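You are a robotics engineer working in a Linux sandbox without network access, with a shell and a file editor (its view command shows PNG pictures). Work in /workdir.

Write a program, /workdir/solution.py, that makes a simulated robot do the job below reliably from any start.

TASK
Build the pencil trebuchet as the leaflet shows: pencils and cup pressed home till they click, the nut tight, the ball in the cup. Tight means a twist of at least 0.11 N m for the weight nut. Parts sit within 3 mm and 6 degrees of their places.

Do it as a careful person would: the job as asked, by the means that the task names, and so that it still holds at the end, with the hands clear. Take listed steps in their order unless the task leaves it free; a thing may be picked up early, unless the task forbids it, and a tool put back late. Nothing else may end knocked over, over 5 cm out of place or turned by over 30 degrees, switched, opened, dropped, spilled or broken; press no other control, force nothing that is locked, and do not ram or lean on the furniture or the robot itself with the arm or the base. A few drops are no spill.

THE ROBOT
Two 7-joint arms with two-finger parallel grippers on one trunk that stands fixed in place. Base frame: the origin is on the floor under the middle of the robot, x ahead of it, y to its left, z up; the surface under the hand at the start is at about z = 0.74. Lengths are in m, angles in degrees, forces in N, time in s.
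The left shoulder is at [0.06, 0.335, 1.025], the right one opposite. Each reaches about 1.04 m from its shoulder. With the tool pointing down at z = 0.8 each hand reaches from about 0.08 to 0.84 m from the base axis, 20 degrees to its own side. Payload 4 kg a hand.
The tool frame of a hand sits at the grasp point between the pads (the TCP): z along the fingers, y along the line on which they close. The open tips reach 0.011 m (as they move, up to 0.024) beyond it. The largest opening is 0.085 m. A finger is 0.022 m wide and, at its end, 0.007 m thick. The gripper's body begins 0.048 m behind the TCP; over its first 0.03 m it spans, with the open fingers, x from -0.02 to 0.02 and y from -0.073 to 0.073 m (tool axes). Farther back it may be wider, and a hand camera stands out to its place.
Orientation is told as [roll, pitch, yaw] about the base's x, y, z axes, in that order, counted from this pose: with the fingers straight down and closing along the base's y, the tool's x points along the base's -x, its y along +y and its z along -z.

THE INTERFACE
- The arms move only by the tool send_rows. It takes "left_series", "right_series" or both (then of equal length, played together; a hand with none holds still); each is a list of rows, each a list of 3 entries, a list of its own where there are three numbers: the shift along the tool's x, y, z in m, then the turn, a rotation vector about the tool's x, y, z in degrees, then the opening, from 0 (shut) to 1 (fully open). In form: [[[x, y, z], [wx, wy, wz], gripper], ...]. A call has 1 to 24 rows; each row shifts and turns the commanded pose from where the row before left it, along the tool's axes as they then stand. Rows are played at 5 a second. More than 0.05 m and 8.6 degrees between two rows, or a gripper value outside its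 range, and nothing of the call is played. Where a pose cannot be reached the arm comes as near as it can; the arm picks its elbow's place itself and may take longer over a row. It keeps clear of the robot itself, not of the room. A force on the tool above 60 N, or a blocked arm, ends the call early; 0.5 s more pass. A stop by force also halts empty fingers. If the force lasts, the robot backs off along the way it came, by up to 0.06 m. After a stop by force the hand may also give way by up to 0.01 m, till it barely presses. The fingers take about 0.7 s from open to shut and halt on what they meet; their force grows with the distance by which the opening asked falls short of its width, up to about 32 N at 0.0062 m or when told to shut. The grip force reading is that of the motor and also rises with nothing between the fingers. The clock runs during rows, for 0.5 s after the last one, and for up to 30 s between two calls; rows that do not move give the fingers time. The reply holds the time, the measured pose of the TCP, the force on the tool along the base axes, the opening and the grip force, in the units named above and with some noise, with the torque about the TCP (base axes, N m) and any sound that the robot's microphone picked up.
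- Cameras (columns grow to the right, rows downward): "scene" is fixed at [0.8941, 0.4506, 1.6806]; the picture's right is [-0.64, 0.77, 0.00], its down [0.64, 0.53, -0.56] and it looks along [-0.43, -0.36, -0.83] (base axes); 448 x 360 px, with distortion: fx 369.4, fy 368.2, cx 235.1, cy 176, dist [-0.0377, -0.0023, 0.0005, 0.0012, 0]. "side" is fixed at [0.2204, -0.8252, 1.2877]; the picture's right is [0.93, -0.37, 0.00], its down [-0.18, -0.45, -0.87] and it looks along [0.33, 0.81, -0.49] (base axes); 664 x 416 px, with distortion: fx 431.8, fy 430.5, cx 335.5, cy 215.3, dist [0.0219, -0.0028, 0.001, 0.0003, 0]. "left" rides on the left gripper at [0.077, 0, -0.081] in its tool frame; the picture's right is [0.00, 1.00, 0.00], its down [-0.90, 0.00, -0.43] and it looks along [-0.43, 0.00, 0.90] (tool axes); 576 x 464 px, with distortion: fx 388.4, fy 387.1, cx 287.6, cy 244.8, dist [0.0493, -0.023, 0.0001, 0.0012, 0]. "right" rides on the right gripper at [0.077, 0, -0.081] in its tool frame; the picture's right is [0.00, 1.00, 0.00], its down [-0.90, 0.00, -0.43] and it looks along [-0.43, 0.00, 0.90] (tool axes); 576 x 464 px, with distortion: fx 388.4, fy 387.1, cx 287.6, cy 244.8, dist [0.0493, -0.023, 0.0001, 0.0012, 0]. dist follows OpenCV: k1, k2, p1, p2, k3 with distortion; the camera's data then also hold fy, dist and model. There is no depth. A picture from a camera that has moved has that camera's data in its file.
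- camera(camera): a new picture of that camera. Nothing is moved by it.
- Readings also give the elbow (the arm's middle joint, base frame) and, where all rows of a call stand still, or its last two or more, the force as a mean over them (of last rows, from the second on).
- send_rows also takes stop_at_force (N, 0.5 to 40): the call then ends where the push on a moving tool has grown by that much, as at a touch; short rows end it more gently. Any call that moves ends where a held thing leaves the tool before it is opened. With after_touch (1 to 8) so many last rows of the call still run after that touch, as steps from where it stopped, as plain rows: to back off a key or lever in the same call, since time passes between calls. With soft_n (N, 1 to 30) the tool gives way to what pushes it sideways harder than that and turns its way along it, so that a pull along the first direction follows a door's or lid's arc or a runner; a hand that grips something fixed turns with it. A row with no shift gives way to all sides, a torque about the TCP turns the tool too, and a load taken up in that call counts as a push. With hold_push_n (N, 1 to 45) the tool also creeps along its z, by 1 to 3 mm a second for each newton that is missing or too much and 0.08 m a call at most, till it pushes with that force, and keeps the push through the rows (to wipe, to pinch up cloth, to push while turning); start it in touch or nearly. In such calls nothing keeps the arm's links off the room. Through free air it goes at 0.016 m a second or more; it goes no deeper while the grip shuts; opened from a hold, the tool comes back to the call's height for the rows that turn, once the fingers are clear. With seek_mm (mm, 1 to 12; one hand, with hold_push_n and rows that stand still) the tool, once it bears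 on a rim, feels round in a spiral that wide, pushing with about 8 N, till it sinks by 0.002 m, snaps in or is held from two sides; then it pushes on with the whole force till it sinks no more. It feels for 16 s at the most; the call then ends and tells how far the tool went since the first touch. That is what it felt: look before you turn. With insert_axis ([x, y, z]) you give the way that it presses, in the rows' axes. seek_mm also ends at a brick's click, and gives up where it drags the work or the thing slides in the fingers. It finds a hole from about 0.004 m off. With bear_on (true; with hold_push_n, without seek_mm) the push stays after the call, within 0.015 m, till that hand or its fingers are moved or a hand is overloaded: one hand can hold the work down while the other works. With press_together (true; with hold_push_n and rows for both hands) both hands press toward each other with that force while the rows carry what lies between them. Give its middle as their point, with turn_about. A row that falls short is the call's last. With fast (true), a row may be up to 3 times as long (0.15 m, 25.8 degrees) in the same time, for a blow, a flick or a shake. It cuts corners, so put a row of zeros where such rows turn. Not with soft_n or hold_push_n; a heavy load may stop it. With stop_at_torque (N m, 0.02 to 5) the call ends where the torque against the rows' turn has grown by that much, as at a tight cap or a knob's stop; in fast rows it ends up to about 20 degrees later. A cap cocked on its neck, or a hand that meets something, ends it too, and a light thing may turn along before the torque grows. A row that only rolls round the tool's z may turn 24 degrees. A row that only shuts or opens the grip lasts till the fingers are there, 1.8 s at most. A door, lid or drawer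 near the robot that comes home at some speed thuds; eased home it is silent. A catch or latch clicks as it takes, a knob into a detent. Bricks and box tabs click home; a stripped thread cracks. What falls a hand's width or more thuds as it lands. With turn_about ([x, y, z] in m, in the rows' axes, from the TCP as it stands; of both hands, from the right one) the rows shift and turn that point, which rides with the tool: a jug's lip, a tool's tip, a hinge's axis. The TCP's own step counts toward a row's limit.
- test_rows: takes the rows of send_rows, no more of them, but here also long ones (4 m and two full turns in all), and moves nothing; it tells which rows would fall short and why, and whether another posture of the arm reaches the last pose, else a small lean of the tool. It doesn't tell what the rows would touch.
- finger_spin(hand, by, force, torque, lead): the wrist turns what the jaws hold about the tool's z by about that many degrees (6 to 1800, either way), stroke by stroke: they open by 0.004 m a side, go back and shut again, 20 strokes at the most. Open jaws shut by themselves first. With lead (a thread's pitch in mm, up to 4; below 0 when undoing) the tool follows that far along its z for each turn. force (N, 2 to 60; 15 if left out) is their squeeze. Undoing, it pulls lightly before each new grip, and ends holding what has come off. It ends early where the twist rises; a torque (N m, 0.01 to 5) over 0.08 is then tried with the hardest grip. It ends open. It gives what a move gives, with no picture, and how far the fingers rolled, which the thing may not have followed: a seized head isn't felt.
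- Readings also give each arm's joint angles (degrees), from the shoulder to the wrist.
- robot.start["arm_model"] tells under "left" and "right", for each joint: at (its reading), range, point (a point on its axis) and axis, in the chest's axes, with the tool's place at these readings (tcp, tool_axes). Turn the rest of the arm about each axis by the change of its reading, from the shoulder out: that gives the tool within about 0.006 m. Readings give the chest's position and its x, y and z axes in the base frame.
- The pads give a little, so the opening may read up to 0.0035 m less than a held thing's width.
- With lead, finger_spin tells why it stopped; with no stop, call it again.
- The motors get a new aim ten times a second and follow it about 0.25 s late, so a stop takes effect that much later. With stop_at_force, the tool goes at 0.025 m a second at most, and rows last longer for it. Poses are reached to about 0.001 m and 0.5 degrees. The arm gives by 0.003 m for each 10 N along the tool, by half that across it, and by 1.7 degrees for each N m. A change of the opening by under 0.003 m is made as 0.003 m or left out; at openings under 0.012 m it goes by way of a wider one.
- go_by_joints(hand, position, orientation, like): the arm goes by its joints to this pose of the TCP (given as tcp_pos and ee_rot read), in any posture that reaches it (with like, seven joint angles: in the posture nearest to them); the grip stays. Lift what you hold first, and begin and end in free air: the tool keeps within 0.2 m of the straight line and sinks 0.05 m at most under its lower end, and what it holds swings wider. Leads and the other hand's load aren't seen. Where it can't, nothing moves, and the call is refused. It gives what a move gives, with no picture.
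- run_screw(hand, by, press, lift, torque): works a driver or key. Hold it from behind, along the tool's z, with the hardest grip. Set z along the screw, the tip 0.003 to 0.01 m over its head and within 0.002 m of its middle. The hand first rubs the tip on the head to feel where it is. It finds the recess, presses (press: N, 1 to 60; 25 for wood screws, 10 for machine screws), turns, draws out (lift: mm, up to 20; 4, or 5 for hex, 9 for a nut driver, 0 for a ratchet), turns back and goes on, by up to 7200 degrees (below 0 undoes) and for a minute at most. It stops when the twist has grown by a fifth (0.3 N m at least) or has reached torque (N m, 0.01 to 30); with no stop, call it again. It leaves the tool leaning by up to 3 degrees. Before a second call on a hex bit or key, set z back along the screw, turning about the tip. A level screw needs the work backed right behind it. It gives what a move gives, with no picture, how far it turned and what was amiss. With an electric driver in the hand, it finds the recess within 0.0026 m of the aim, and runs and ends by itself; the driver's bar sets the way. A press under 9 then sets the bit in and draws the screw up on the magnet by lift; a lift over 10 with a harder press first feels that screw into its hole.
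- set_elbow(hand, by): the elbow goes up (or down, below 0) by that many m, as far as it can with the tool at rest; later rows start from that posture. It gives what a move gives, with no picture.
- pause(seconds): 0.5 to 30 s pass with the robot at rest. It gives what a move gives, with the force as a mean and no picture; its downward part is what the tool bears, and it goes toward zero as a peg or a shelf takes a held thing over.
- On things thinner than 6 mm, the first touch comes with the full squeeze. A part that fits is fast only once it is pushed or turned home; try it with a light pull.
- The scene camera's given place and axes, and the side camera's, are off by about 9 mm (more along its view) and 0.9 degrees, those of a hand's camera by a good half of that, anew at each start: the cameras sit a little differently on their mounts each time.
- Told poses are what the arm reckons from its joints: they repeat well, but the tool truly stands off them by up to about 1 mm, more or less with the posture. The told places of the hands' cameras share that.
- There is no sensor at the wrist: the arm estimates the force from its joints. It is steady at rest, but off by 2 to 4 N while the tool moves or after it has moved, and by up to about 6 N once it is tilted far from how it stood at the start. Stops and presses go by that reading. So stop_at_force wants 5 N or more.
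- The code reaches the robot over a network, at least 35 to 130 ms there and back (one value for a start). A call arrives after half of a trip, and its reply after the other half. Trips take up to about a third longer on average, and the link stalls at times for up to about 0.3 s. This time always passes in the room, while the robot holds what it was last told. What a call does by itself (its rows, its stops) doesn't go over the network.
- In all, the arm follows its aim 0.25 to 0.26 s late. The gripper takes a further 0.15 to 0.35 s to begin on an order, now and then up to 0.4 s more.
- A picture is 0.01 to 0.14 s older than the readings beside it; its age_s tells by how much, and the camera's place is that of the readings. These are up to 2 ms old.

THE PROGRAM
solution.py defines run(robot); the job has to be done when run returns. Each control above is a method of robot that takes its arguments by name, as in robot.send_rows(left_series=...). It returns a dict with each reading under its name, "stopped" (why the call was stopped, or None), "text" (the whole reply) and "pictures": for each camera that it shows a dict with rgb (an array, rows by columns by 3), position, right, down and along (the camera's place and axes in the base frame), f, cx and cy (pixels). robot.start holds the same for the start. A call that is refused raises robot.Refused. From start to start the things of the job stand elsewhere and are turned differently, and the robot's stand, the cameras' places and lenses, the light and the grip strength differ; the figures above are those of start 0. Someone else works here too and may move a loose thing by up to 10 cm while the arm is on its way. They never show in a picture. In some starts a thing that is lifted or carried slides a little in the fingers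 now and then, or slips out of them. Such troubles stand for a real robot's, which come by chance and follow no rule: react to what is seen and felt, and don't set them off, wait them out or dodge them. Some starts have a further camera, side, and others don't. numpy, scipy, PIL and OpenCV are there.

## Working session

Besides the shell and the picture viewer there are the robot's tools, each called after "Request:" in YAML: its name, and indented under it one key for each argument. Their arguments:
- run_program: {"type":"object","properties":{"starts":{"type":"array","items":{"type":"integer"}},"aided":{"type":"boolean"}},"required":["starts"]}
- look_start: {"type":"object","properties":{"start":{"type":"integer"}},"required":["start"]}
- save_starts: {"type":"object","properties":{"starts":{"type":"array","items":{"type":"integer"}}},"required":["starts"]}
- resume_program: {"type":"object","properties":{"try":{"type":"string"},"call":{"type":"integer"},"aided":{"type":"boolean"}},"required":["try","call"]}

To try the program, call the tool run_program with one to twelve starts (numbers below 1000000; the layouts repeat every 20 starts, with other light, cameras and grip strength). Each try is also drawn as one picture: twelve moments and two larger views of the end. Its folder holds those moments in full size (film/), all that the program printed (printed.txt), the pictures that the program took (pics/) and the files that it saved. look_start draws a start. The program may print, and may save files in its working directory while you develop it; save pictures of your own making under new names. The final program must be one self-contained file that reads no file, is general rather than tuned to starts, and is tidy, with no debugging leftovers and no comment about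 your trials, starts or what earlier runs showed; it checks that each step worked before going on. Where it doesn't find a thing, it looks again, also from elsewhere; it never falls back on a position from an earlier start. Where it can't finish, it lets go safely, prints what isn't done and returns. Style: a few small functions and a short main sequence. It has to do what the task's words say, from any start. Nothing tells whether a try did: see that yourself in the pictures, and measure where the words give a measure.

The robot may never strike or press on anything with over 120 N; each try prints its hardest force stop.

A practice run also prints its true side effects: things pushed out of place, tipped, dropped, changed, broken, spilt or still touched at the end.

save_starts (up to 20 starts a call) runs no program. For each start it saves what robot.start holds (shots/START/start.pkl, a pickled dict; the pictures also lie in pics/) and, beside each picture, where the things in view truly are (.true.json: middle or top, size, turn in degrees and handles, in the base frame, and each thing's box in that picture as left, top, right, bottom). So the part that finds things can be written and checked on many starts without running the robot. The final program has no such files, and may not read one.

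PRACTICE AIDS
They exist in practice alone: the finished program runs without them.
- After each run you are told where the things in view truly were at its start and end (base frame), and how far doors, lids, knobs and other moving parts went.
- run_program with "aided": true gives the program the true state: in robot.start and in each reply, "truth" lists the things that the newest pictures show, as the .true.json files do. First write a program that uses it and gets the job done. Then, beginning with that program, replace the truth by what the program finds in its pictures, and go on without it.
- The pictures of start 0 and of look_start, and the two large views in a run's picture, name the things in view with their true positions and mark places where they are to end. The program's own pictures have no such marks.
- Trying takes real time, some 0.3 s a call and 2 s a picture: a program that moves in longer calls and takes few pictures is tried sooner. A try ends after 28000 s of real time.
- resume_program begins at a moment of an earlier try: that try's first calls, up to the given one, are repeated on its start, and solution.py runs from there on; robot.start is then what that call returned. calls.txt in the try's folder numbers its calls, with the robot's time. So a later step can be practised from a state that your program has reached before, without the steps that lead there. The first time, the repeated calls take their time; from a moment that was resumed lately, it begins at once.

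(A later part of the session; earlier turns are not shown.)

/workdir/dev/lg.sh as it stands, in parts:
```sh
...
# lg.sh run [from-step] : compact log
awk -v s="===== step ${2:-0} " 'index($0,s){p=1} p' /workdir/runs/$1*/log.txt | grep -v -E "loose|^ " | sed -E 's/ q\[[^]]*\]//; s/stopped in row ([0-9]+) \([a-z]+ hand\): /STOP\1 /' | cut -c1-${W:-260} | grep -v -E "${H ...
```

Request:
run_program:
  starts: [1009,1002,1015,1013,1019]
  aided: true

```text
start 1009: the program ran to its end; ended at 1158 s after 823 calls; force stops 0; side effects: none; picture: runs/043_start1009/film.png
truly, at the start (base frame, m): trebuchet base middle [0.42, -0.067, 0.751], turned -89.0 degrees; pencil grip middle [0.274, 0.193, 0.766], turned 147.0 degrees; pencil grip middle [0.58, 0.206, 0.757], turned -86.0 degrees; pencil grip middle [0.558, 0.058, 0.757], turned 117.0 degrees; pencil grip middle [0.355, 0.354, 0.757], turned 4.0 degrees; cross brace middle [0.388, 0.228, 0.762], turned 0.0 degrees; bearing block middle [0.528, 0.336, 0.759], turned -174.0 degrees; cross brace middle [0.333, 0.228, 0.762], turned 0.0 degrees; bearing block middle [0.254, -0.151, 0.759], turned 99.0 degrees; red prop middle [0.5, -0.418, 0.835], turned -93.0 degrees; throwing arm middle [0.393, -0.282, 0.79], turned -3.0 degrees; steel weight middle [0.57, -0.129, 0.744], turned 8.0 degrees; steel weight middle [0.304, -0.285, 0.753], turned 87.0 degrees; steel weight middle [0.519, -0.534, 0.744], turned 16.0 degrees; cork ball middle [0.445, -0.372, 0.76], turned 7.0 degrees; green pencil middle [0.515, 0.276, 0.838], turned -90.0 degrees
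truly, at the end (base frame, m): trebuchet base middle [0.42, -0.067, 0.751], turned -89.0 degrees; pencil grip middle [0.274, 0.193, 0.766], turned 147.0 degrees; pencil grip middle [0.58, 0.206, 0.757], turned -86.0 degrees; pencil grip middle [0.558, 0.058, 0.757], turned 117.0 degrees; pencil grip middle [0.355, 0.354, 0.757], turned 4.0 degrees; cross brace middle [0.388, 0.228, 0.762], turned 0.0 degrees; bearing block middle [0.528, 0.336, 0.759], turned -174.0 degrees; cross brace middle [0.333, 0.228, 0.762], turned 0.0 degrees; bearing block middle [0.254, -0.151, 0.759], turned 99.0 degrees; red prop middle [0.5, -0.418, 0.835], turned -93.0 degrees; throwing arm middle [0.393, -0.282, 0.79], turned -3.0 degrees; steel weight middle [0.57, -0.129, 0.744], turned 8.0 degrees; steel weight middle [0.304, -0.285, 0.753], turned 87.0 degrees; steel weight middle [0.519, -0.534, 0.744], turned 16.0 degrees; cork ball middle [0.445, -0.372, 0.76], turned 7.0 degrees; green pencil middle [0.462, -0.09, 0.834], turned -121.0 degrees
Try 1 to fit the pencil: dropped on purpose.
Try 2 to fit the pencil: the pencil did not go in.
Try 3 to fit the pencil: the pencil did not go in.
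Try 4 to fit the pencil: the left arm has no way to where it should go.
Try 5 to fit the pencil: the left arm has no way to where it should go.
Try 6 to fit the pencil: the pencil did not go in.
Try 1 to fit the pencil: dropped on purpose.
Try 2 to fit the pencil: the fingers missed the pencil.
Try 3 to fit the pencil: the pencil is not where it was.
Try 4 to fit the pencil: the fingers missed the pencil.
Try 5 to fit the pencil: the left arm has no way to where it should go.
Try 6 to fit the pencil: the fingers missed the pencil.
Try 7 to fit the pencil: the fingers missed the pencil.
The trebuchet is built.
step 3 calls 823 t 1157.8 cpu 196

start 1002: the program ran to its end; ended at 1237 s after 794 calls; force stops 0; side effects: none; picture: runs/043_start1002/film.png
truly, at the start (base frame, m): trebuchet base middle [0.415, 0.022, 0.751], turned -90.0 degrees; pencil grip middle [0.565, 0.296, 0.757], turned 90.0 degrees; pencil grip middle [0.528, 0.123, 0.757], turned -48.0 degrees; pencil grip middle [0.517, 0.003, 0.757], turned -30.0 degrees; pencil grip middle [0.595, 0.379, 0.757], turned 33.0 degrees; cross brace middle [0.388, 0.328, 0.762], turned 0.0 degrees; bearing block middle [0.44, 0.441, 0.749], turned 10.0 degrees; cross brace middle [0.333, 0.328, 0.762], turned 0.0 degrees; bearing block middle [0.254, 0.232, 0.768], turned -49.0 degrees; red prop middle [0.502, -0.304, 0.835], turned -88.0 degrees; throwing arm middle [0.384, -0.178, 0.79], turned 2.0 degrees; steel weight middle [0.308, -0.07, 0.744], turned 83.0 degrees; steel weight middle [0.547, -0.217, 0.75], turned 131.0 degrees; steel weight middle [0.254, -0.426, 0.744], turned -45.0 degrees; cork ball middle [0.233, -0.02, 0.751], turned 115.0 degrees; green pencil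 middle [0.515, 0.376, 0.838], turned -90.0 degrees
truly, at the end (base frame, m): trebuchet base middle [0.415, 0.022, 0.751], turned -90.0 degrees; pencil grip middle [0.565, 0.296, 0.757], turned 90.0 degrees; pencil grip middle [0.528, 0.123, 0.757], turned -48.0 degrees; pencil grip middle [0.517, 0.003, 0.757], turned -30.0 degrees; pencil grip middle [0.595, 0.379, 0.757], turned 33.0 degrees; cross brace middle [0.388, 0.328, 0.762], turned 0.0 degrees; bearing block middle [0.44, 0.441, 0.749], turned 10.0 degrees; cross brace middle [0.333, 0.328, 0.762], turned 0.0 degrees; bearing block middle [0.254, 0.232, 0.768], turned -49.0 degrees; red prop middle [0.502, -0.304, 0.835], turned -88.0 degrees; throwing arm middle [0.384, -0.178, 0.79], turned 2.0 degrees; steel weight middle [0.308, -0.07, 0.744], turned 83.0 degrees; steel weight middle [0.547, -0.217, 0.75], turned 131.0 degrees; steel weight middle [0.254, -0.426, 0.744], turned -45.0 degrees; cork ball middle [0.233, -0.02, 0.751], turned 115.0 degrees; green pencil middle [0.457, -0.002, 0.834], turned -85.0 degrees
Try 1 to fit the pencil: dropped on purpose.
Try 2 to fit the pencil: the fingers missed the pencil.
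Try 3 to fit the pencil: the fingers missed the pencil.
Try 1 to fit the pencil: dropped on purpose.
Try 2 to fit the pencil: the pencil is not where it was.
Try 3 to fit the pencil: the pencil did not click.
Try 4 to fit the pencil: the pencil did not click.
Try 5 to fit the pencil: the pencil is not where it was.
Try 6 to fit the pencil: the pencil is not where it was.
Try 7 to fit the pencil: the pencil is not where it was.
Try 8 to fit the pencil: the pencil needs another grasp.
Try 9 to fit the pencil: the pencil is not where it was.
The trebuchet is built.
step 3 calls 794 t 1237.1 cpu 214

start 1015: the program ran to its end; ended at 530 s after 371 calls; force stops 0; side effects: none; picture: runs/043_start1015/film.png
truly, at the start (base frame, m): trebuchet base middle [0.465, 0.022, 0.751], turned -90.0 degrees; pencil grip middle [0.638, 0.207, 0.757], turned -143.0 degrees; pencil grip middle [0.377, 0.49, 0.757], turned 127.0 degrees; pencil grip middle [0.319, 0.161, 0.757], turned 74.0 degrees; pencil grip middle [0.576, -0.012, 0.757], turned 40.0 degrees; cross brace middle [0.438, 0.328, 0.762], turned 0.0 degrees; bearing block middle [0.46, 0.199, 0.768], turned 100.0 degrees; cross brace middle [0.383, 0.328, 0.762], turned 0.0 degrees; bearing block middle [0.312, -0.003, 0.759], turned 169.0 degrees; red prop middle [0.56, -0.318, 0.835], turned -89.0 degrees; throwing arm middle [0.445, -0.189, 0.79], turned 1.0 degrees; steel weight middle [0.33, -0.06, 0.744], turned 32.0 degrees; steel weight middle [0.572, -0.458, 0.744], turned 13.0 degrees; steel weight middle [0.294, -0.313, 0.751], turned -99.0 degrees; cork ball middle [0.34, -0.392, 0.751], turned -100.0 degrees; green pencil middle [0.565, 0.376, 0.838], turned -90.0 degrees
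truly, at the end (base frame, m): trebuchet base middle [0.465, 0.022, 0.751], turned -90.0 degrees; pencil grip middle [0.638, 0.207, 0.757], turned -143.0 degrees; pencil grip middle [0.377, 0.49, 0.757], turned 127.0 degrees; pencil grip middle [0.319, 0.161, 0.757], turned 74.0 degrees; pencil grip middle [0.576, -0.012, 0.757], turned 40.0 degrees; cross brace middle [0.438, 0.328, 0.762], turned 0.0 degrees; bearing block middle [0.46, 0.199, 0.768], turned 100.0 degrees; cross brace middle [0.383, 0.328, 0.762], turned 0.0 degrees; bearing block middle [0.312, -0.003, 0.759], turned 169.0 degrees; red prop middle [0.56, -0.318, 0.835], turned -89.0 degrees; throwing arm middle [0.445, -0.189, 0.79], turned 1.0 degrees; steel weight middle [0.33, -0.06, 0.744], turned 32.0 degrees; steel weight middle [0.572, -0.458, 0.744], turned 13.0 degrees; steel weight middle [0.294, -0.313, 0.751], turned -99.0 degrees; cork ball middle [0.34, -0.392, 0.751], turned -100.0 degrees; green pencil middle [0.508, -0.001, 0.834], turned 27.0 degrees
Try 1 to fit the pencil: dropped on purpose.
Try 1 to fit the pencil: dropped on purpose.
The trebuchet is built.
step 3 calls 371 t 529.9 cpu 115

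start 1013: the program ran to its end; ended at 642 s after 400 calls; force stops 0; side effects: none; picture: runs/043_start1013/film.png
truly, at the start (base frame, m): trebuchet base middle [0.507, 0.089, 0.751], turned -88.0 degrees; pencil grip middle [0.637, 0.158, 0.757], turned 44.0 degrees; pencil grip middle [0.414, 0.253, 0.766], turned -95.0 degrees; pencil grip middle [0.404, 0.291, 0.766], turned 156.0 degrees; pencil grip middle [0.469, 0.293, 0.766], turned -46.0 degrees; cross brace middle [0.488, 0.378, 0.762], turned 0.0 degrees; bearing block middle [0.367, 0.191, 0.759], turned 143.0 degrees; cross brace middle [0.433, 0.378, 0.762], turned 0.0 degrees; bearing block middle [0.385, 0.01, 0.759], turned -86.0 degrees; red prop middle [0.61, -0.273, 0.835], turned -90.0 degrees; throwing arm middle [0.496, -0.143, 0.79], turned 0.0 degrees; steel weight middle [0.632, 0.099, 0.744], turned 122.0 degrees; steel weight middle [0.449, -0.335, 0.744], turned -5.0 degrees; steel weight middle [0.495, -0.427, 0.744], turned 172.0 degrees; cork ball middle [0.719, -0.25, 0.751], turned -137.0 degrees; green pencil middle [0.615, 0.426, 0.838], turned -90.0 degrees
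truly, at the end (base frame, m): trebuchet base middle [0.507, 0.089, 0.751], turned -88.0 degrees; pencil grip middle [0.637, 0.158, 0.757], turned 44.0 degrees; pencil grip middle [0.414, 0.253, 0.766], turned -95.0 degrees; pencil grip middle [0.404, 0.291, 0.766], turned 156.0 degrees; pencil grip middle [0.469, 0.293, 0.766], turned -46.0 degrees; cross brace middle [0.488, 0.378, 0.762], turned 0.0 degrees; bearing block middle [0.367, 0.191, 0.759], turned 143.0 degrees; cross brace middle [0.433, 0.378, 0.762], turned 0.0 degrees; bearing block middle [0.385, 0.01, 0.759], turned -86.0 degrees; red prop middle [0.61, -0.273, 0.835], turned -90.0 degrees; throwing arm middle [0.496, -0.143, 0.79], turned 0.0 degrees; steel weight middle [0.632, 0.099, 0.744], turned 122.0 degrees; steel weight middle [0.449, -0.335, 0.744], turned -5.0 degrees; steel weight middle [0.495, -0.427, 0.744], turned 172.0 degrees; cork ball middle [0.719, -0.25, 0.751], turned -137.0 degrees; green pencil middle [0.465, 0.064, 0.834], turned -134.0 degrees
Try 1 to fit the pencil: dropped on purpose.
Try 1 to fit the pencil: the pencil cannot be reached.
Try 2 to fit the pencil: the pencil cannot be reached.
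Try 3 to fit the pencil: the pencil cannot be reached.
Try 4 to fit the pencil: the pencil cannot be reached.
Try 5 to fit the pencil: the pencil cannot be reached.
Try 6 to fit the pencil: the pencil cannot be reached.
Try 7 to fit the pencil: the pencil cannot be reached.
Try 8 to fit the pencil: the pencil cannot be reached.
Try 9 to fit the pencil: the pencil cannot be reached.
Try 10 to fit the pencil: the pencil cannot be reached.
Try 11 to fit the pencil: the pencil cannot be reached.
Try 12 to fit the pencil: the pencil cannot be reached.
Not done: fit the pencil.
step 3 calls 400 t 642.2 cpu 175

start 1019: the program ran to its end; ended at 602 s after 408 calls; force stops 0; side effects: tb post0 is still touched; picture: runs/043_start1019/film.png
truly, at the start (base frame, m): trebuchet base middle [0.454, 0.023, 0.751], turned -80.0 degrees; pencil grip middle [0.318, 0.383, 0.766], turned 75.0 degrees; pencil grip middle [0.335, 0.32, 0.766], turned 70.0 degrees; pencil grip middle [0.28, 0.127, 0.757], turned 54.0 degrees; pencil grip middle [0.747, 0.281, 0.757], turned 39.0 degrees; cross brace middle [0.438, 0.328, 0.762], turned 0.0 degrees; bearing block middle [0.32, 0.004, 0.759], turned -97.0 degrees; cross brace middle [0.383, 0.328, 0.762], turned 0.0 degrees; bearing block middle [0.486, 0.445, 0.749], turned -175.0 degrees; red prop middle [0.56, -0.323, 0.835], turned -90.0 degrees; throwing arm middle [0.446, -0.193, 0.79], turned 0.0 degrees; steel weight middle [0.294, -0.278, 0.751], turned -139.0 degrees; steel weight middle [0.504, -0.157, 0.753], turned 51.0 degrees; steel weight middle [0.536, -0.457, 0.744], turned -87.0 degrees; cork ball middle [0.639, -0.237, 0.751], turned 25.0 degrees; green pencil middle [0.565, 0.376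, 0.838], turned -90.0 degrees
truly, at the end (base frame, m): trebuchet base middle [0.454, 0.023, 0.751], turned -80.0 degrees; pencil grip middle [0.317, 0.383, 0.766], turned 75.0 degrees; pencil grip middle [0.334, 0.32, 0.766], turned 70.0 degrees; pencil grip middle [0.28, 0.127, 0.757], turned 54.0 degrees; pencil grip middle [0.747, 0.281, 0.757], turned 39.0 degrees; cross brace middle [0.437, 0.328, 0.762], turned 0.0 degrees; bearing block middle [0.32, 0.004, 0.759], turned -97.0 degrees; cross brace middle [0.382, 0.328, 0.762], turned 0.0 degrees; bearing block middle [0.486, 0.445, 0.749], turned -175.0 degrees; red prop middle [0.56, -0.323, 0.835], turned -90.0 degrees; throwing arm middle [0.446, -0.193, 0.79], turned 0.0 degrees; steel weight middle [0.294, -0.278, 0.751], turned -139.0 degrees; steel weight middle [0.504, -0.157, 0.753], turned 51.0 degrees; steel weight middle [0.536, -0.457, 0.744], turned -87.0 degrees; cork ball middle [0.639, -0.237, 0.751], turned 25.0 degrees; green pencil middle [0.491, 0.006, 1.267], turned 160.0 degrees
Try 1 to fit the pencil: dropped on purpose.
Try 1 to fit the pencil: dropped on purpose.
Try 2 to fit the pencil: the pencil did not go in.
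Try 3 to fit the pencil: the pencil did not go in.
Try 4 to fit the pencil: the right arm has no way to where it should go.
Try 5 to fit the pencil: the right arm has no way to where it should go.
Try 6 to fit the pencil: the right arm has no way to where it should go.
Try 7 to fit the pencil: the right arm has no way to where it should go.
Try 8 to fit the pencil: the right arm has no way to where it should go.
Try 9 to fit the pencil: the right arm has no way to where it should go.
Try 10 to fit the pencil: the right arm has no way to where it should go.
Try 11 to fit the pencil: the right arm has no way to where it should go.
Try 12 to fit the pencil: the right arm has no way to where it should go.
Not done: fit the pencil.
step 3 calls 408 t 599.8 cpu 125
```

```bash
cd /workdir/runs; f(){ grep -h -E "locate|follow|TROUBLE [^a]|examine|force=[68]|go_b|snap" $1/log.txt | awk -F'[][]' -v a=$2 -v b=$3 '$2>=a && $2<=b' | sed -E 's/stopped in row/stop/; s/\((left|right) hand\).*//; s/ition=.*like=[^]]*\]//' | cut -c1-125; }; f 043_start1019 290 408 | head -40; echo; f 043_start1009 130 420 | grep -v "l[67] force" | head -42
```

```text
[314] examine pencil True [528.9 249.2 752.2] z-axis [-9.4 -99.6 0.2]
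[322] locate 0322_r pencil 1 merit 0.68 at [527.4 249.2 752.2] d [-1.5 0. 0. ] rot [0. -0. 0.1]
[325] send r9 force=8 [530.2 154.1 772.2] r[-39. 37.3 -121.6] F[-0.3 -0.3 -1.4] w15.1 g0.0 | 
[326] send r4 force=6 [530.1 154.4 768.5] r[-39. 37.3 -121.6] F[1.2 -0.2 -0.3] w15.1 g0.0 | 
[330] go_b hand=right  [469.9 -399.8 1088.5] r[0.1 0.1 -179.7] F[-3.2 1.8 -4.4] w7.2 g37.8 | 
[336] follow 0336_r pencil 1 merit 0.79 at [505.8 18.4 856.4] d [-0.9 -1. -0.3] rot [-0.6 0.7 0. ]
[336] locate 0336_r base 1 merit 0.76 at [454.4 22.1 750.9] d [-0. -0.1 -0. ] rot [0. 0. -0.]
[341] send r7 force=6 [482.4 12.4 944. ] r[1.1 -45.9 -20.9] F[-0.9 -0.2 -2.2] w7.2 g37.9 | stop 4 
[344] send r7 force=6 [481. 12.9 943.9] r[1.1 -45.9 -20.9] F[-0.4 -1.3 -2.6] w7.2 g37.7 | stop 3 
[347] send r7 force=6 [483.3 12.1 943.7] r[1.1 -45.9 -20.9] F[0.9 -2.8 -1.8] w7.2 g38.2 | stop 4 
[350] send r7 force=6 [483. 14.6 943.8] r[1.1 -45.9 -20.8] F[0. -0.8 -2.2] w7.2 g37.3 | stop 4 
[353] send r7 force=6 [481.6 11.5 943.6] r[1.5 -46.2 -21.3] F[0.7 0.5 -2.3] w7.2 g37.3 | stop 4 
[353] TROUBLE the pencil did not go in
[359] follow 0359_r pencil 1 merit 0.81 at [505.7 20.3 857.2] d [0.1 0.8 0.2] rot [0.6 0.2 -0. ]
[359] locate 0359_r base 1 merit 0.77 at [454.1 22.2 750.9] d [-0.3 0.1 -0. ] rot [0. 0. -0.]
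[364] send r7 force=6 [482.4 12. 943.7] r[0.6 -46.2 -20.5] F[1.6 0.1 1.2] w7.2 g37.8 | stop 4 
[367] send r7 force=6 [481.3 12.7 943.5] r[0.6 -46.1 -20.4] F[0.8 -1.2 -2.4] w7.2 g37.4 | stop 5 
[370] send r7 force=6 [483.4 12. 943.2] r[0.6 -46.1 -20.5] F[1.5 0.6 -0.6] w7.2 g37.6 | stop 4 
[373] send r7 force=6 [482.3 13.6 943.5] r[0.6 -46.2 -20.4] F[0.5 -0.6 -0.8] w7.2 g38.0 | stop 3 
[376] send r7 force=6 [481.7 10.8 943.1] r[0.6 -46.1 -20.5] F[0.7 -1.5 -2.2] w7.2 g37.9 | stop 4 
[376] TROUBLE the pencil did not go in
[380] go_by_joints REFUSED it found no way there; nothing moved
[380] TROUBLE the right arm has no way to where it should go
[383] go_by_joints REFUSED it found no way there; nothing moved
[383] TROUBLE the right arm has no way to where it should go
[386] go_by_joints REFUSED it found no way there; nothing moved
[386] TROUBLE the right arm has no way to where it should go
[389] go_by_joints REFUSED it found no way there; nothing moved
[389] TROUBLE the right arm has no way to where it should go
[392] go_by_joints REFUSED it found no way there; nothing moved
[392] TROUBLE the right arm has no way to where it should go
[395] go_by_joints REFUSED it found no way there; nothing moved
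[395] TROUBLE the right arm has no way to where it should go
[398] go_by_joints REFUSED it found no way there; nothing moved
[398] TROUBLE the right arm has no way to where it should go
[401] go_by_joints REFUSED it found no way there; nothing moved
[401] TROUBLE the right arm has no way to where it should go
[404] go_by_joints REFUSED it found no way there; nothing moved
[404] TROUBLE the right arm has no way to where it should go
[407] go_by_joints REFUSED it found no way there; nothing moved

[154] examine pencil True [372.3 -46.5 765.5] z-axis [-70.7 -70.7 -0.2]
[159] locate 0159_l pencil 1 merit 0.62 at [372.4 -46.5 765.5] d [0.2 0. -0. ] rot [0. -0. -0.1]
[164] send l9 force=8 [317.7 -104.2 774. ] r[-23.2 42.4 -151.4] F[-1.3 -1.7 -2. ] w14.7 g0.0 | 
[165] send l4 force=6 [317.4 -104.8 769.4] r[-23.1 42.4 -151.3] F[0.6 -3.6 -0.5] w14.7 g0.1 | 
[171] follow 0171_l pencil 1 merit 0.81 at [389.4 -52. 856.8] d [0.2 -0.1 -0.1] rot [-0. -0.3 0. ]
[171] locate 0171_l base 1 merit 0.80 at [420. -67.5 751.9] d [0.2 0.1 -0. ] rot [-0. 0. 0.1]
[187] TROUBLE the pencil did not go in
[193] follow 0193_l pencil 1 merit 0.83 at [389.3 -52. 857.3] d [0. 0. 0.] rot [0.1 -0.1 0. ]
[193] locate 0193_l base 1 merit 0.81 at [419.8 -67.6 751.9] d [-0.2 -0.2 -0. ] rot [-0. 0. -0.]
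[210] TROUBLE the pencil did not go in
[218] send l4 force=6 [316.3 -104.4 769.1] r[-22.9 41.9 -151. ] F[-0.5 -3.8 -1.2] w6.7 g38.2 | 
[234] examine pencil True [373.3 -48.5 765.7] z-axis [-71.4 -70. 0.1]
[245] go_b hand=left  [469.8 399.7 1069.7] r[0.2 0.1 179.9] F[-1.6 -1.5 -1.7] w36.7 g0.0 | 
[254] TROUBLE the left arm has no way to where it should go
[265] go_b hand=left  [469.8 399.7 1069.7] r[0.1 0.1 179.8] F[-1.6 -1.6 -1.7] w36.7 g0.0 | 
[274] TROUBLE the left arm has no way to where it should go
[279] locate 0279_l pencil 1 merit 0.79 at [372.5 -48.6 765.6] d [-0.8 -0.1 -0. ] rot [-0. 0. -0.]
[284] send l9 force=8 [314.6 -98.8 775.1] r[-23.7 -27.8 56.2] F[-1.8 -2.6 -1.1] w14.7 g0.0 | 
[285] send l4 force=6 [314.2 -99.4 770.2] r[-23.7 -27.7 56.1] F[-1.8 -0.5 -0.6] w14.7 g0.0 | 
[292] follow 0292_l pencil 1 merit 0.59 at [372.7 -30.8 855.9] d [1.5 1.1 -0.5] rot [1. -1.3 -0. ]
[292] locate 0292_l base 1 merit 0.82 at [420.1 -67.3 751.8] d [0.4 0.4 -0. ] rot [0. -0. -0.]
[309] TROUBLE the pencil did not go in
[317] send l8 force=6 [315.3 -100.7 773.7] r[-23.3 -26.2 55.2] F[-1.5 -3.1 -1.8] w6.7 g38.5 | 
[318] send l3 force=6 [315.2 -100.9 771.5] r[-23.4 -26.2 55.2] F[-1.9 -1. 0.5] w6.7 g38.2 | 
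[333] examine pencil True [371.9 -47.9 765.4] z-axis [-72.1 -69.3 -0.1]
[338] locate 0338_l pencil 1 merit 0.73 at [371.3 -47.3 765.4] d [-0.6 0.6 -0. ] rot [0. -0. 0.2]
[341] send l9 force=8 [315.2 -99.7 776.1] r[9.9 29.7 -130.9] F[-1.3 -1.1 -2.9] w14.7 g0.1 | 
[342] send l4 force=6 [315. -99.7 770.5] r[9.9 29.7 -130.9] F[-1.1 -1.4 -1.5] w14.7 g0.1 | 
[349] follow 0349_l pencil 1 merit 0.63 at [388.4 -52.3 856.6] d [-0. 0.8 -0.2] rot [1.1 -0.9 -0. ]
[349] locate 0349_l base 1 merit 0.82 at [420. -67.3 751.8] d [-0.1 0. -0. ] rot [0. 0. 0.1]
[361] send l1 [383.3 -39.5 910.9] r[-0.3 -61.6 -133.8] F[-5.4 1.7 14.3] w7.5 g38.7 | heard: snap
[366] locate 0366_l base 1 merit 0.75 at [419.4 -67.6 751.9] d [-0.5 -0.3 0. ] rot [-0. 0. 0.]
[366] locate 0366_l pencil 1 merit 0.74 at [377.6 -43.4 834. ] d [0.7 0.9 0.4] rot [0. 0. -0.]
[370] locate 0370_l pencil 1 merit 0.78 at [514.6 171.8 837.6] d [-0.5 0.1 -0. ] rot [-0. -0. 0.]
[373] send l9 force=8 [514. 172.1 916.7] r[0. 0. -150.2] F[-0.3 -0.8 -0.8] w15.2 g0.0 | 
[379] follow 0379_l pencil 1 merit 0.79 at [461.6 -56.8 856.1] d [-0. -0. -0.3] rot [-0. -0.4 0. ]
[379] locate 0379_l base 1 merit 0.88 at [419.7 -67.8 751.7] d [0.2 -0.2 -0.2] rot [-0. 0. -0.]
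[384] send l5 force=6 [462. -43.1 913.4] r[-0.1 -0.6 -179. ] F[-0.9 0. 2.4] w7.3 g39.2 | stop 5 
[393] send l1 [461.9 -43.7 912.1] r[-0.1 -0.3 -179. ] F[-1.8 1.2 15.3] w7.3 g38.5 | heard: snap
[398] locate 0398_l base 1 merit 0.87 at [419.3 -68. 751.7] d [-0.3 -0.2 -0. ] rot [-0. 0. -0.]
[398] locate 0398_l pencil 1 merit 0.80 at [461. -42.9 833.2] d [0.1 0.3 -0.2] rot [-0. 0. 0.]
[402] locate 0402_l pencil 1 merit 0.81 at [514.6 223.7 837.7] d [-0.5 0. -0. ] rot [-0. -0. 0.]
```

```bash
cd /workdir; wc -l src/*.py; cat src/a_geom.py src/b_parts.py
```

```text
  167 src/a_geom.py
   77 src/b_parts.py
  184 src/c_vision.py
  141 src/d_find.py
  234 src/e_hand.py
  194 src/f_cell.py
  200 src/g_carry.py
  293 src/h_job.py
 1490 total
"""Builds the pencil trebuchet with two arms and their hand cameras.

Every part is a small solid model. Its pose comes from fitting the model's edges to pictures, and the
same models make the height map on which grasps and paths are planned. Lengths are in mm, angles in degrees.
"""
from collections import namedtuple
from contextlib import suppress
from functools import lru_cache, partial
from itertools import product

import cv2
import numpy as np
from scipy.optimize import least_squares
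from scipy.spatial.transform import Rotation

X, Y, Z = np.eye(3)
SAME = np.eye(4)
TABLE = 740.0


class Trouble(Exception):
    """A step did not go as planned."""


# ---------------------------------------------------------------- poses

def unit(v):
    return v / (np.linalg.norm(v, axis=-1, keepdims=True) + 1e-12)


def shift(p):
    T = np.tile(SAME, np.shape(p)[:-1] + (1, 1))
    T[..., :3, 3] = p
    return T


def at(x=0.0, y=0.0, z=0.0):
    return shift([x, y, z])


def turn(axis, angle=1.0):
    v = np.multiply.outer(np.asarray(angle, float), axis)
    T = shift(0 * v)
    T[..., :3, :3] = Rotation.from_rotvec(v.reshape(-1, 3), degrees=True).as_matrix().reshape(v.shape + (3,))
    return T


def nudge(v):
    T = shift(v[:3])
    T[:3, :3] = cv2.Rodrigues(np.radians(v[3:6]))[0]
    return T


def inv(T):
    return np.linalg.inv(T)


def apply(T, points):
    return points @ np.swapaxes(T[..., :3, :3], -1, -2) + (T[..., None, :3, 3] if T.ndim > 2 else T[:3, 3])


def rotvec(T):
    return Rotation.from_matrix(T[..., :3, :3]).as_rotvec(degrees=True)


def angle(a, b):
    return np.degrees(np.arccos(np.clip(np.sum(a * b, -1), -1, 1)))


def apart(A, B):
    return np.linalg.norm(A[..., :3, 3] - B[..., :3, 3], axis=-1)


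def combine(*families):
    """Every product of one pose from each family."""
    poses = SAME[None]
    for family in families:
        poses = (poses[:, None] @ np.reshape(family, (-1, 4, 4))).reshape(-1, 4, 4)
    return poses


# ---------------------------------------------------------------- solid models

class Solid:
    """A convex body: an anticlockwise outline, scaled at a row of heights."""

    def __init__(self, outline, profile, T=SAME):
        outline = np.array(outline, float)
        V = np.array([apply(T, np.c_[outline * k, np.full(len(outline), z)]) for k, z in profile])
        W = np.roll(V, -1, 1)
        side = unit(np.cross(W[:-1] - V[:-1], V[1:] - V[:-1]))
        cap = np.broadcast_to(T[:3, 2], side[:1].shape)
        N = np.concatenate([-cap, side, cap])
        planes = np.dstack([N, -np.sum(N * np.concatenate([V[:1], V]), 2)])
        self.planes = np.vstack([planes[0, :1], *planes[1:-1], planes[-1, :1]])
        self.corners = V.reshape(-1, 3)
        a, b = np.vstack([*V, *V[:-1]]), np.vstack([*W, *V[1:]])
        n1, n2 = np.vstack([*N[:-1], *np.roll(side, 1, 1)]), np.vstack([*N[1:], *side])
        count = np.ceil(np.linalg.norm(b - a, axis=1) ** 0.75 / 1.6).astype(int)
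        i = np.repeat(np.arange(len(a)), count)
        t = np.concatenate([(np.arange(c) + 0.5) / c for c in count])[:, None]
        self.edges = np.stack([a[i] + t * (b - a)[i], unit(b - a)[i], n1[i], n2[i]], 1)

    def depth(self, points):
        return points @ self.planes[:, :3].T + self.planes[:, 3]


def circle(n=24):
    a = np.arange(n) * 2 * np.pi / n
    return np.c_[np.cos(a), np.sin(a)]


def lathe(*profile, T=SAME):
    return Solid(circle() * 1.006, profile, T)


def rod(r, z0, z1, T=SAME):
    return lathe((r, z0), (r, z1), T=T)


def prism(outline, z0, z1, T=SAME):
    return Solid(outline, [(1, z0), (1, z1)], T)


def box(x0, x1, y0, y1, z0, z1, T=SAME):
    return prism([(x0, y0), (x1, y0), (x1, y1), (x0, y1)], z0, z1, T)


def rim(r, T):
    """The edge of a hole in a face that looks along z."""
    c = np.c_[circle(), np.zeros(24)]
    up = np.tile(T[:3, 2], (24, 1))
    return np.stack([apply(T, c * r), np.cross(up, c @ T[:3, :3].T), up, 0 * up], 1)


class Shape:
    """Solids and hole rims. Each edge sample holds its place, its direction and the normals of its two faces."""

    def __init__(self, solids, rims=()):
        self.solids = solids
        bare = []
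        for solid in solids:
            edges = solid.edges
            for other in solids:
                if other is not solid:
                    edges = edges[other.depth(edges[:, 0]).max(1) > 0.01]
            bare.append(edges)
        self.edges = np.concatenate(bare + list(rims))
        self.points = self.edges[:, 0]
        self.middle = (self.points.min(0) + self.points.max(0)) / 2
        self.radius = np.linalg.norm(self.points - self.middle, axis=1).max()

    def hides(self, points, eye, grow=-0.15):
        hidden = np.zeros(len(points), bool)
        for solid in self.solids:
            a, b = solid.depth(points) - grow, solid.depth(eye) - grow
            t = a / (a - b + 1e-12)
            hidden |= ~((a > 0) & (b > 0)).any(1) & (np.where(a > 0, t, 0).max(1) < np.where(b > 0, t, 1).min(1))
        return hidden

    def contour(self, eye):
        """The edge samples that show from the eye."""
        P, _, n1, n2 = self.edges.transpose(1, 0, 2)
        f1, f2 = np.sum(n1 * (eye - P), 1) > 0, np.sum(n2 * (eye - P), 1) > 0
        edges = self.edges[(f1 != f2) | (f1 & (np.sum(n1 * n2, 1) < 0.88))]
        sunk = ~edges[:, 3].any(1)
        return edges[~self.hides(edges[:, 0] + 3 * unit(eye - edges[:, 0]) * sunk[:, None], eye)]


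# ---------------------------------------------------------------- the things of the job

HOLES = np.array([[24.0 * i, 42 * j, 0] for i in (-1, 1) for j in (-1, 1)])
SOCKET, STUD, PEG = at(70), at(70), at(-149)
ACROSS = turn(X, 90)
RACK = [at(115, y) for y in (-78, -26, 26, 78)]
PEAK = [(4, 25.4), (19.6, 25.4), (11, 38.5), (7.5, 38.5), (4, 31.6)]

FLIP, HALF, SIDES, ROUND = turn(X, [0, 180]), turn(Z, [0, 180]), turn(Y, [90, -90]), turn(Z, np.arange(0, 360, 15))

SHAPES = {
    'base': Shape([box(-125, 125, -70, 70, -20.3, 0)], [rim(4.2, shift(h - Z)) for h in HOLES] + [rim(14.6, SOCKET)]),
    'left tray': Shape([box(-150, 150, -110, 110, -9, 0), box(100, 130, -100, 100, 0, 26)]
                       + [rod(3.4, 0, 11.4, at(-65) @ slot) for slot in RACK]
                       + [box(-84.5, 6, y - 4, y + 4, 0, 8.4) for y in (5, 55)]),
    'right tray': Shape([box(-150, 150, -110, 110, -9, 0), box(55, 65, 43, 75, 0, 11), box(-65, -55, 43, 75, 0, 15),
                         rod(10.5, 0, 4, at(-95, -5)), rod(17.3, 0, 4.3, at(110, -70))]),
    'leaflet': Shape([box(0, 297, -210, 210, -2, 0, at(z=5) @ turn(Y, -60))]),
    'pencil': Shape([rod(3.55, 0, 156.3), rod(3.7, 156.3, 167.2), rod(3.3, 167.2, 174.2)]),
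    'grip': Shape([rod(7.9, -17, 17)], [rim(4.5, side @ at(z=17)) for side in FLIP]),
    'brace': Shape([box(-55, 55, -10, 10, -5.5, 5.5)], [rim(4.4, side @ at(x, 0, 4.4)) for side in FLIP for x in (-42, 42)]),
    'block': Shape([box(-35, 35, -9, 9, 0, 25.4)] + [prism(PEAK, -9, 9, side @ ACROSS) for side in HALF],
                   [rim(5.7, at(x) @ FLIP[1]) for x in (-24, 24)]),
    'prop': Shape([lathe((13.8, 0), (13.8, 10), (7.6, 14.2)), rod(5.6, 14.2, 157), lathe((6.1, 157), (8.8, 163), (8.8, 171))]),
    'arm': Shape([box(-20, 89.8, -8.8, 8.8, -5.8, 5.8), box(-157.4, -20, -5.8, 5.8, -2.6, 2.6), rod(3.3, -55, 55, ACROSS),
                  rod(6.9, 26.9, 31.1, ACROSS), rod(6.9, -31.1, -26.9, ACROSS),
                  rod(17, 5.8, 9.3, STUD), lathe((3, 9.3), (3, 52.7), (2, 53.9), T=STUD), rod(2.8, 2.6, 7.7, PEG)]),
    'weight': Shape([rod(16.7, -4.5, 4.5)], [rim(3.6, side @ at(z=3.4)) for side in FLIP]),
    'nut': Shape([rod(6.8, 0, 5), rod(12.9, 5, 13.7)], [rim(3.4, at(z=13.2)), rim(3.4, FLIP[1])]),
    'cup': Shape([rod(7, 0, 6.8), rod(14.9, 6.8, 20.1)], [rim(13.4, at(z=20.1))]),
    'ball': Shape([lathe(*[(11 * np.cos(a), 11 * np.sin(a)) for a in np.radians(np.arange(-80, 81, 20))])]),
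}

# Ranges of hue and of saturation (%), once the picture is balanced on the base's wood.
COLOURS = {'pencil': (70, 165, 25, 100), 'grip': (18, 35, 58, 100), 'brace': (38, 56, 14, 36), 'block': (200, 235, 35, 100),
           'prop': (-10, 20, 35, 100), 'arm': (33, 43, 26, 45), 'weight': (-60, 300, 0, 18), 'nut': (43, 64, 32, 100),
           'cup': (43, 62, 40, 100), 'ball': (34, 45, 39, 60)}


def lying(axis, tilts, step, span=360):
    return combine(turn(Z, np.arange(0, span, step)), turn(axis, tilts))


# The ways in which a loose part may rest.
RESTS = {'pencil': lying(X, [90], 4), 'prop': np.r_[FLIP, lying(X, [88], 4)], 'arm': lying(X, [0, -20, 20], 4),
         'brace': lying(X, [0, -30, 30, 90], 6, 180), 'ball': SAME[None],
         'block': np.r_[lying(X, range(-180, 180, 30), 10, 180), lying(Y, [90], 15)],
         **dict.fromkeys(['grip', 'weight'], np.r_[[SAME], lying(X, range(18, 91, 18), 20)]),
         **dict.fromkeys(['nut', 'cup'], np.r_[FLIP, lying(X, range(20, 161, 20), 30)])}

COUNTS = {'pencil': 4, 'prop': 1, 'arm': 1, 'brace': 2, 'grip': 4, 'block': 2, 'nut': 1, 'cup': 1, 'weight': 3, 'ball': 1}

# The turns that leave a part the same.
SYMMETRY = {'pencil': ROUND, 'grip': combine(ROUND, FLIP), 'brace': combine(HALF, FLIP), 'block': HALF, 'prop': ROUND,
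            'arm': SAME[None], 'weight': combine(ROUND, FLIP), 'nut': ROUND, 'cup': ROUND, 'ball': ROUND}

# Where the pads may meet a part (they close along y), its width there, and how far the tips may reach past that point.
HOLDS = {'pencil': [(at(z=158), 7.2, [16, 7, 2.5, 0.5])], 'grip': [(at(z=12), 15.8, [9, 5, 2]), (SAME, 15.8, [10, 6])], 'brace': [(SAME, 20, [6, 3])],
         'block': [(at(z=14), 18, [9, 4, 0]), (at(z=13) @ turn(Z, 90), 70, [9, 5, 2])], 'prop': [(at(z=167), 17.6, [16, 7, 4])],
         'arm': [(at(x) @ side, 17.6, [6, 3]) for x in (22, 36) for side in HALF], 'weight': [(SAME, 33.4, [3.3, 1.5, 0, -1.5])],
         'nut': [(at(z=9.5), 26, [5, 2.5, 0.5])], 'cup': [(at(z=13.5), 29.8, [6, 2])], 'ball': [(SAME, 22, [4])]}

# Holds that only serve to move a long part that has fallen over.
SIDE_HOLDS = {'pencil': [(at(0, y, z) @ side, 7.2, [2.5, 0.5]) for y in (0, -3.5, 3.5) for z in (87, 50, 125, 10) for side in SIDES],
              'prop': [(at(z=z) @ side, 11.2, [6, 3]) for z in (70, 35, 110) for side in SIDES],
              'brace': [(at(x), 20, [4.5, 2]) for x in (-28, 44)]}


class Thing:
    def __init__(self, kind, pose, shape=None, sure=True):
        self.kind, self.pose, self.origin, self.shape, self.sure = kind, pose, pose, shape or SHAPES[kind], sure

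    @property
    def middle(self):
        return apply(self.pose, self.shape.middle)
```

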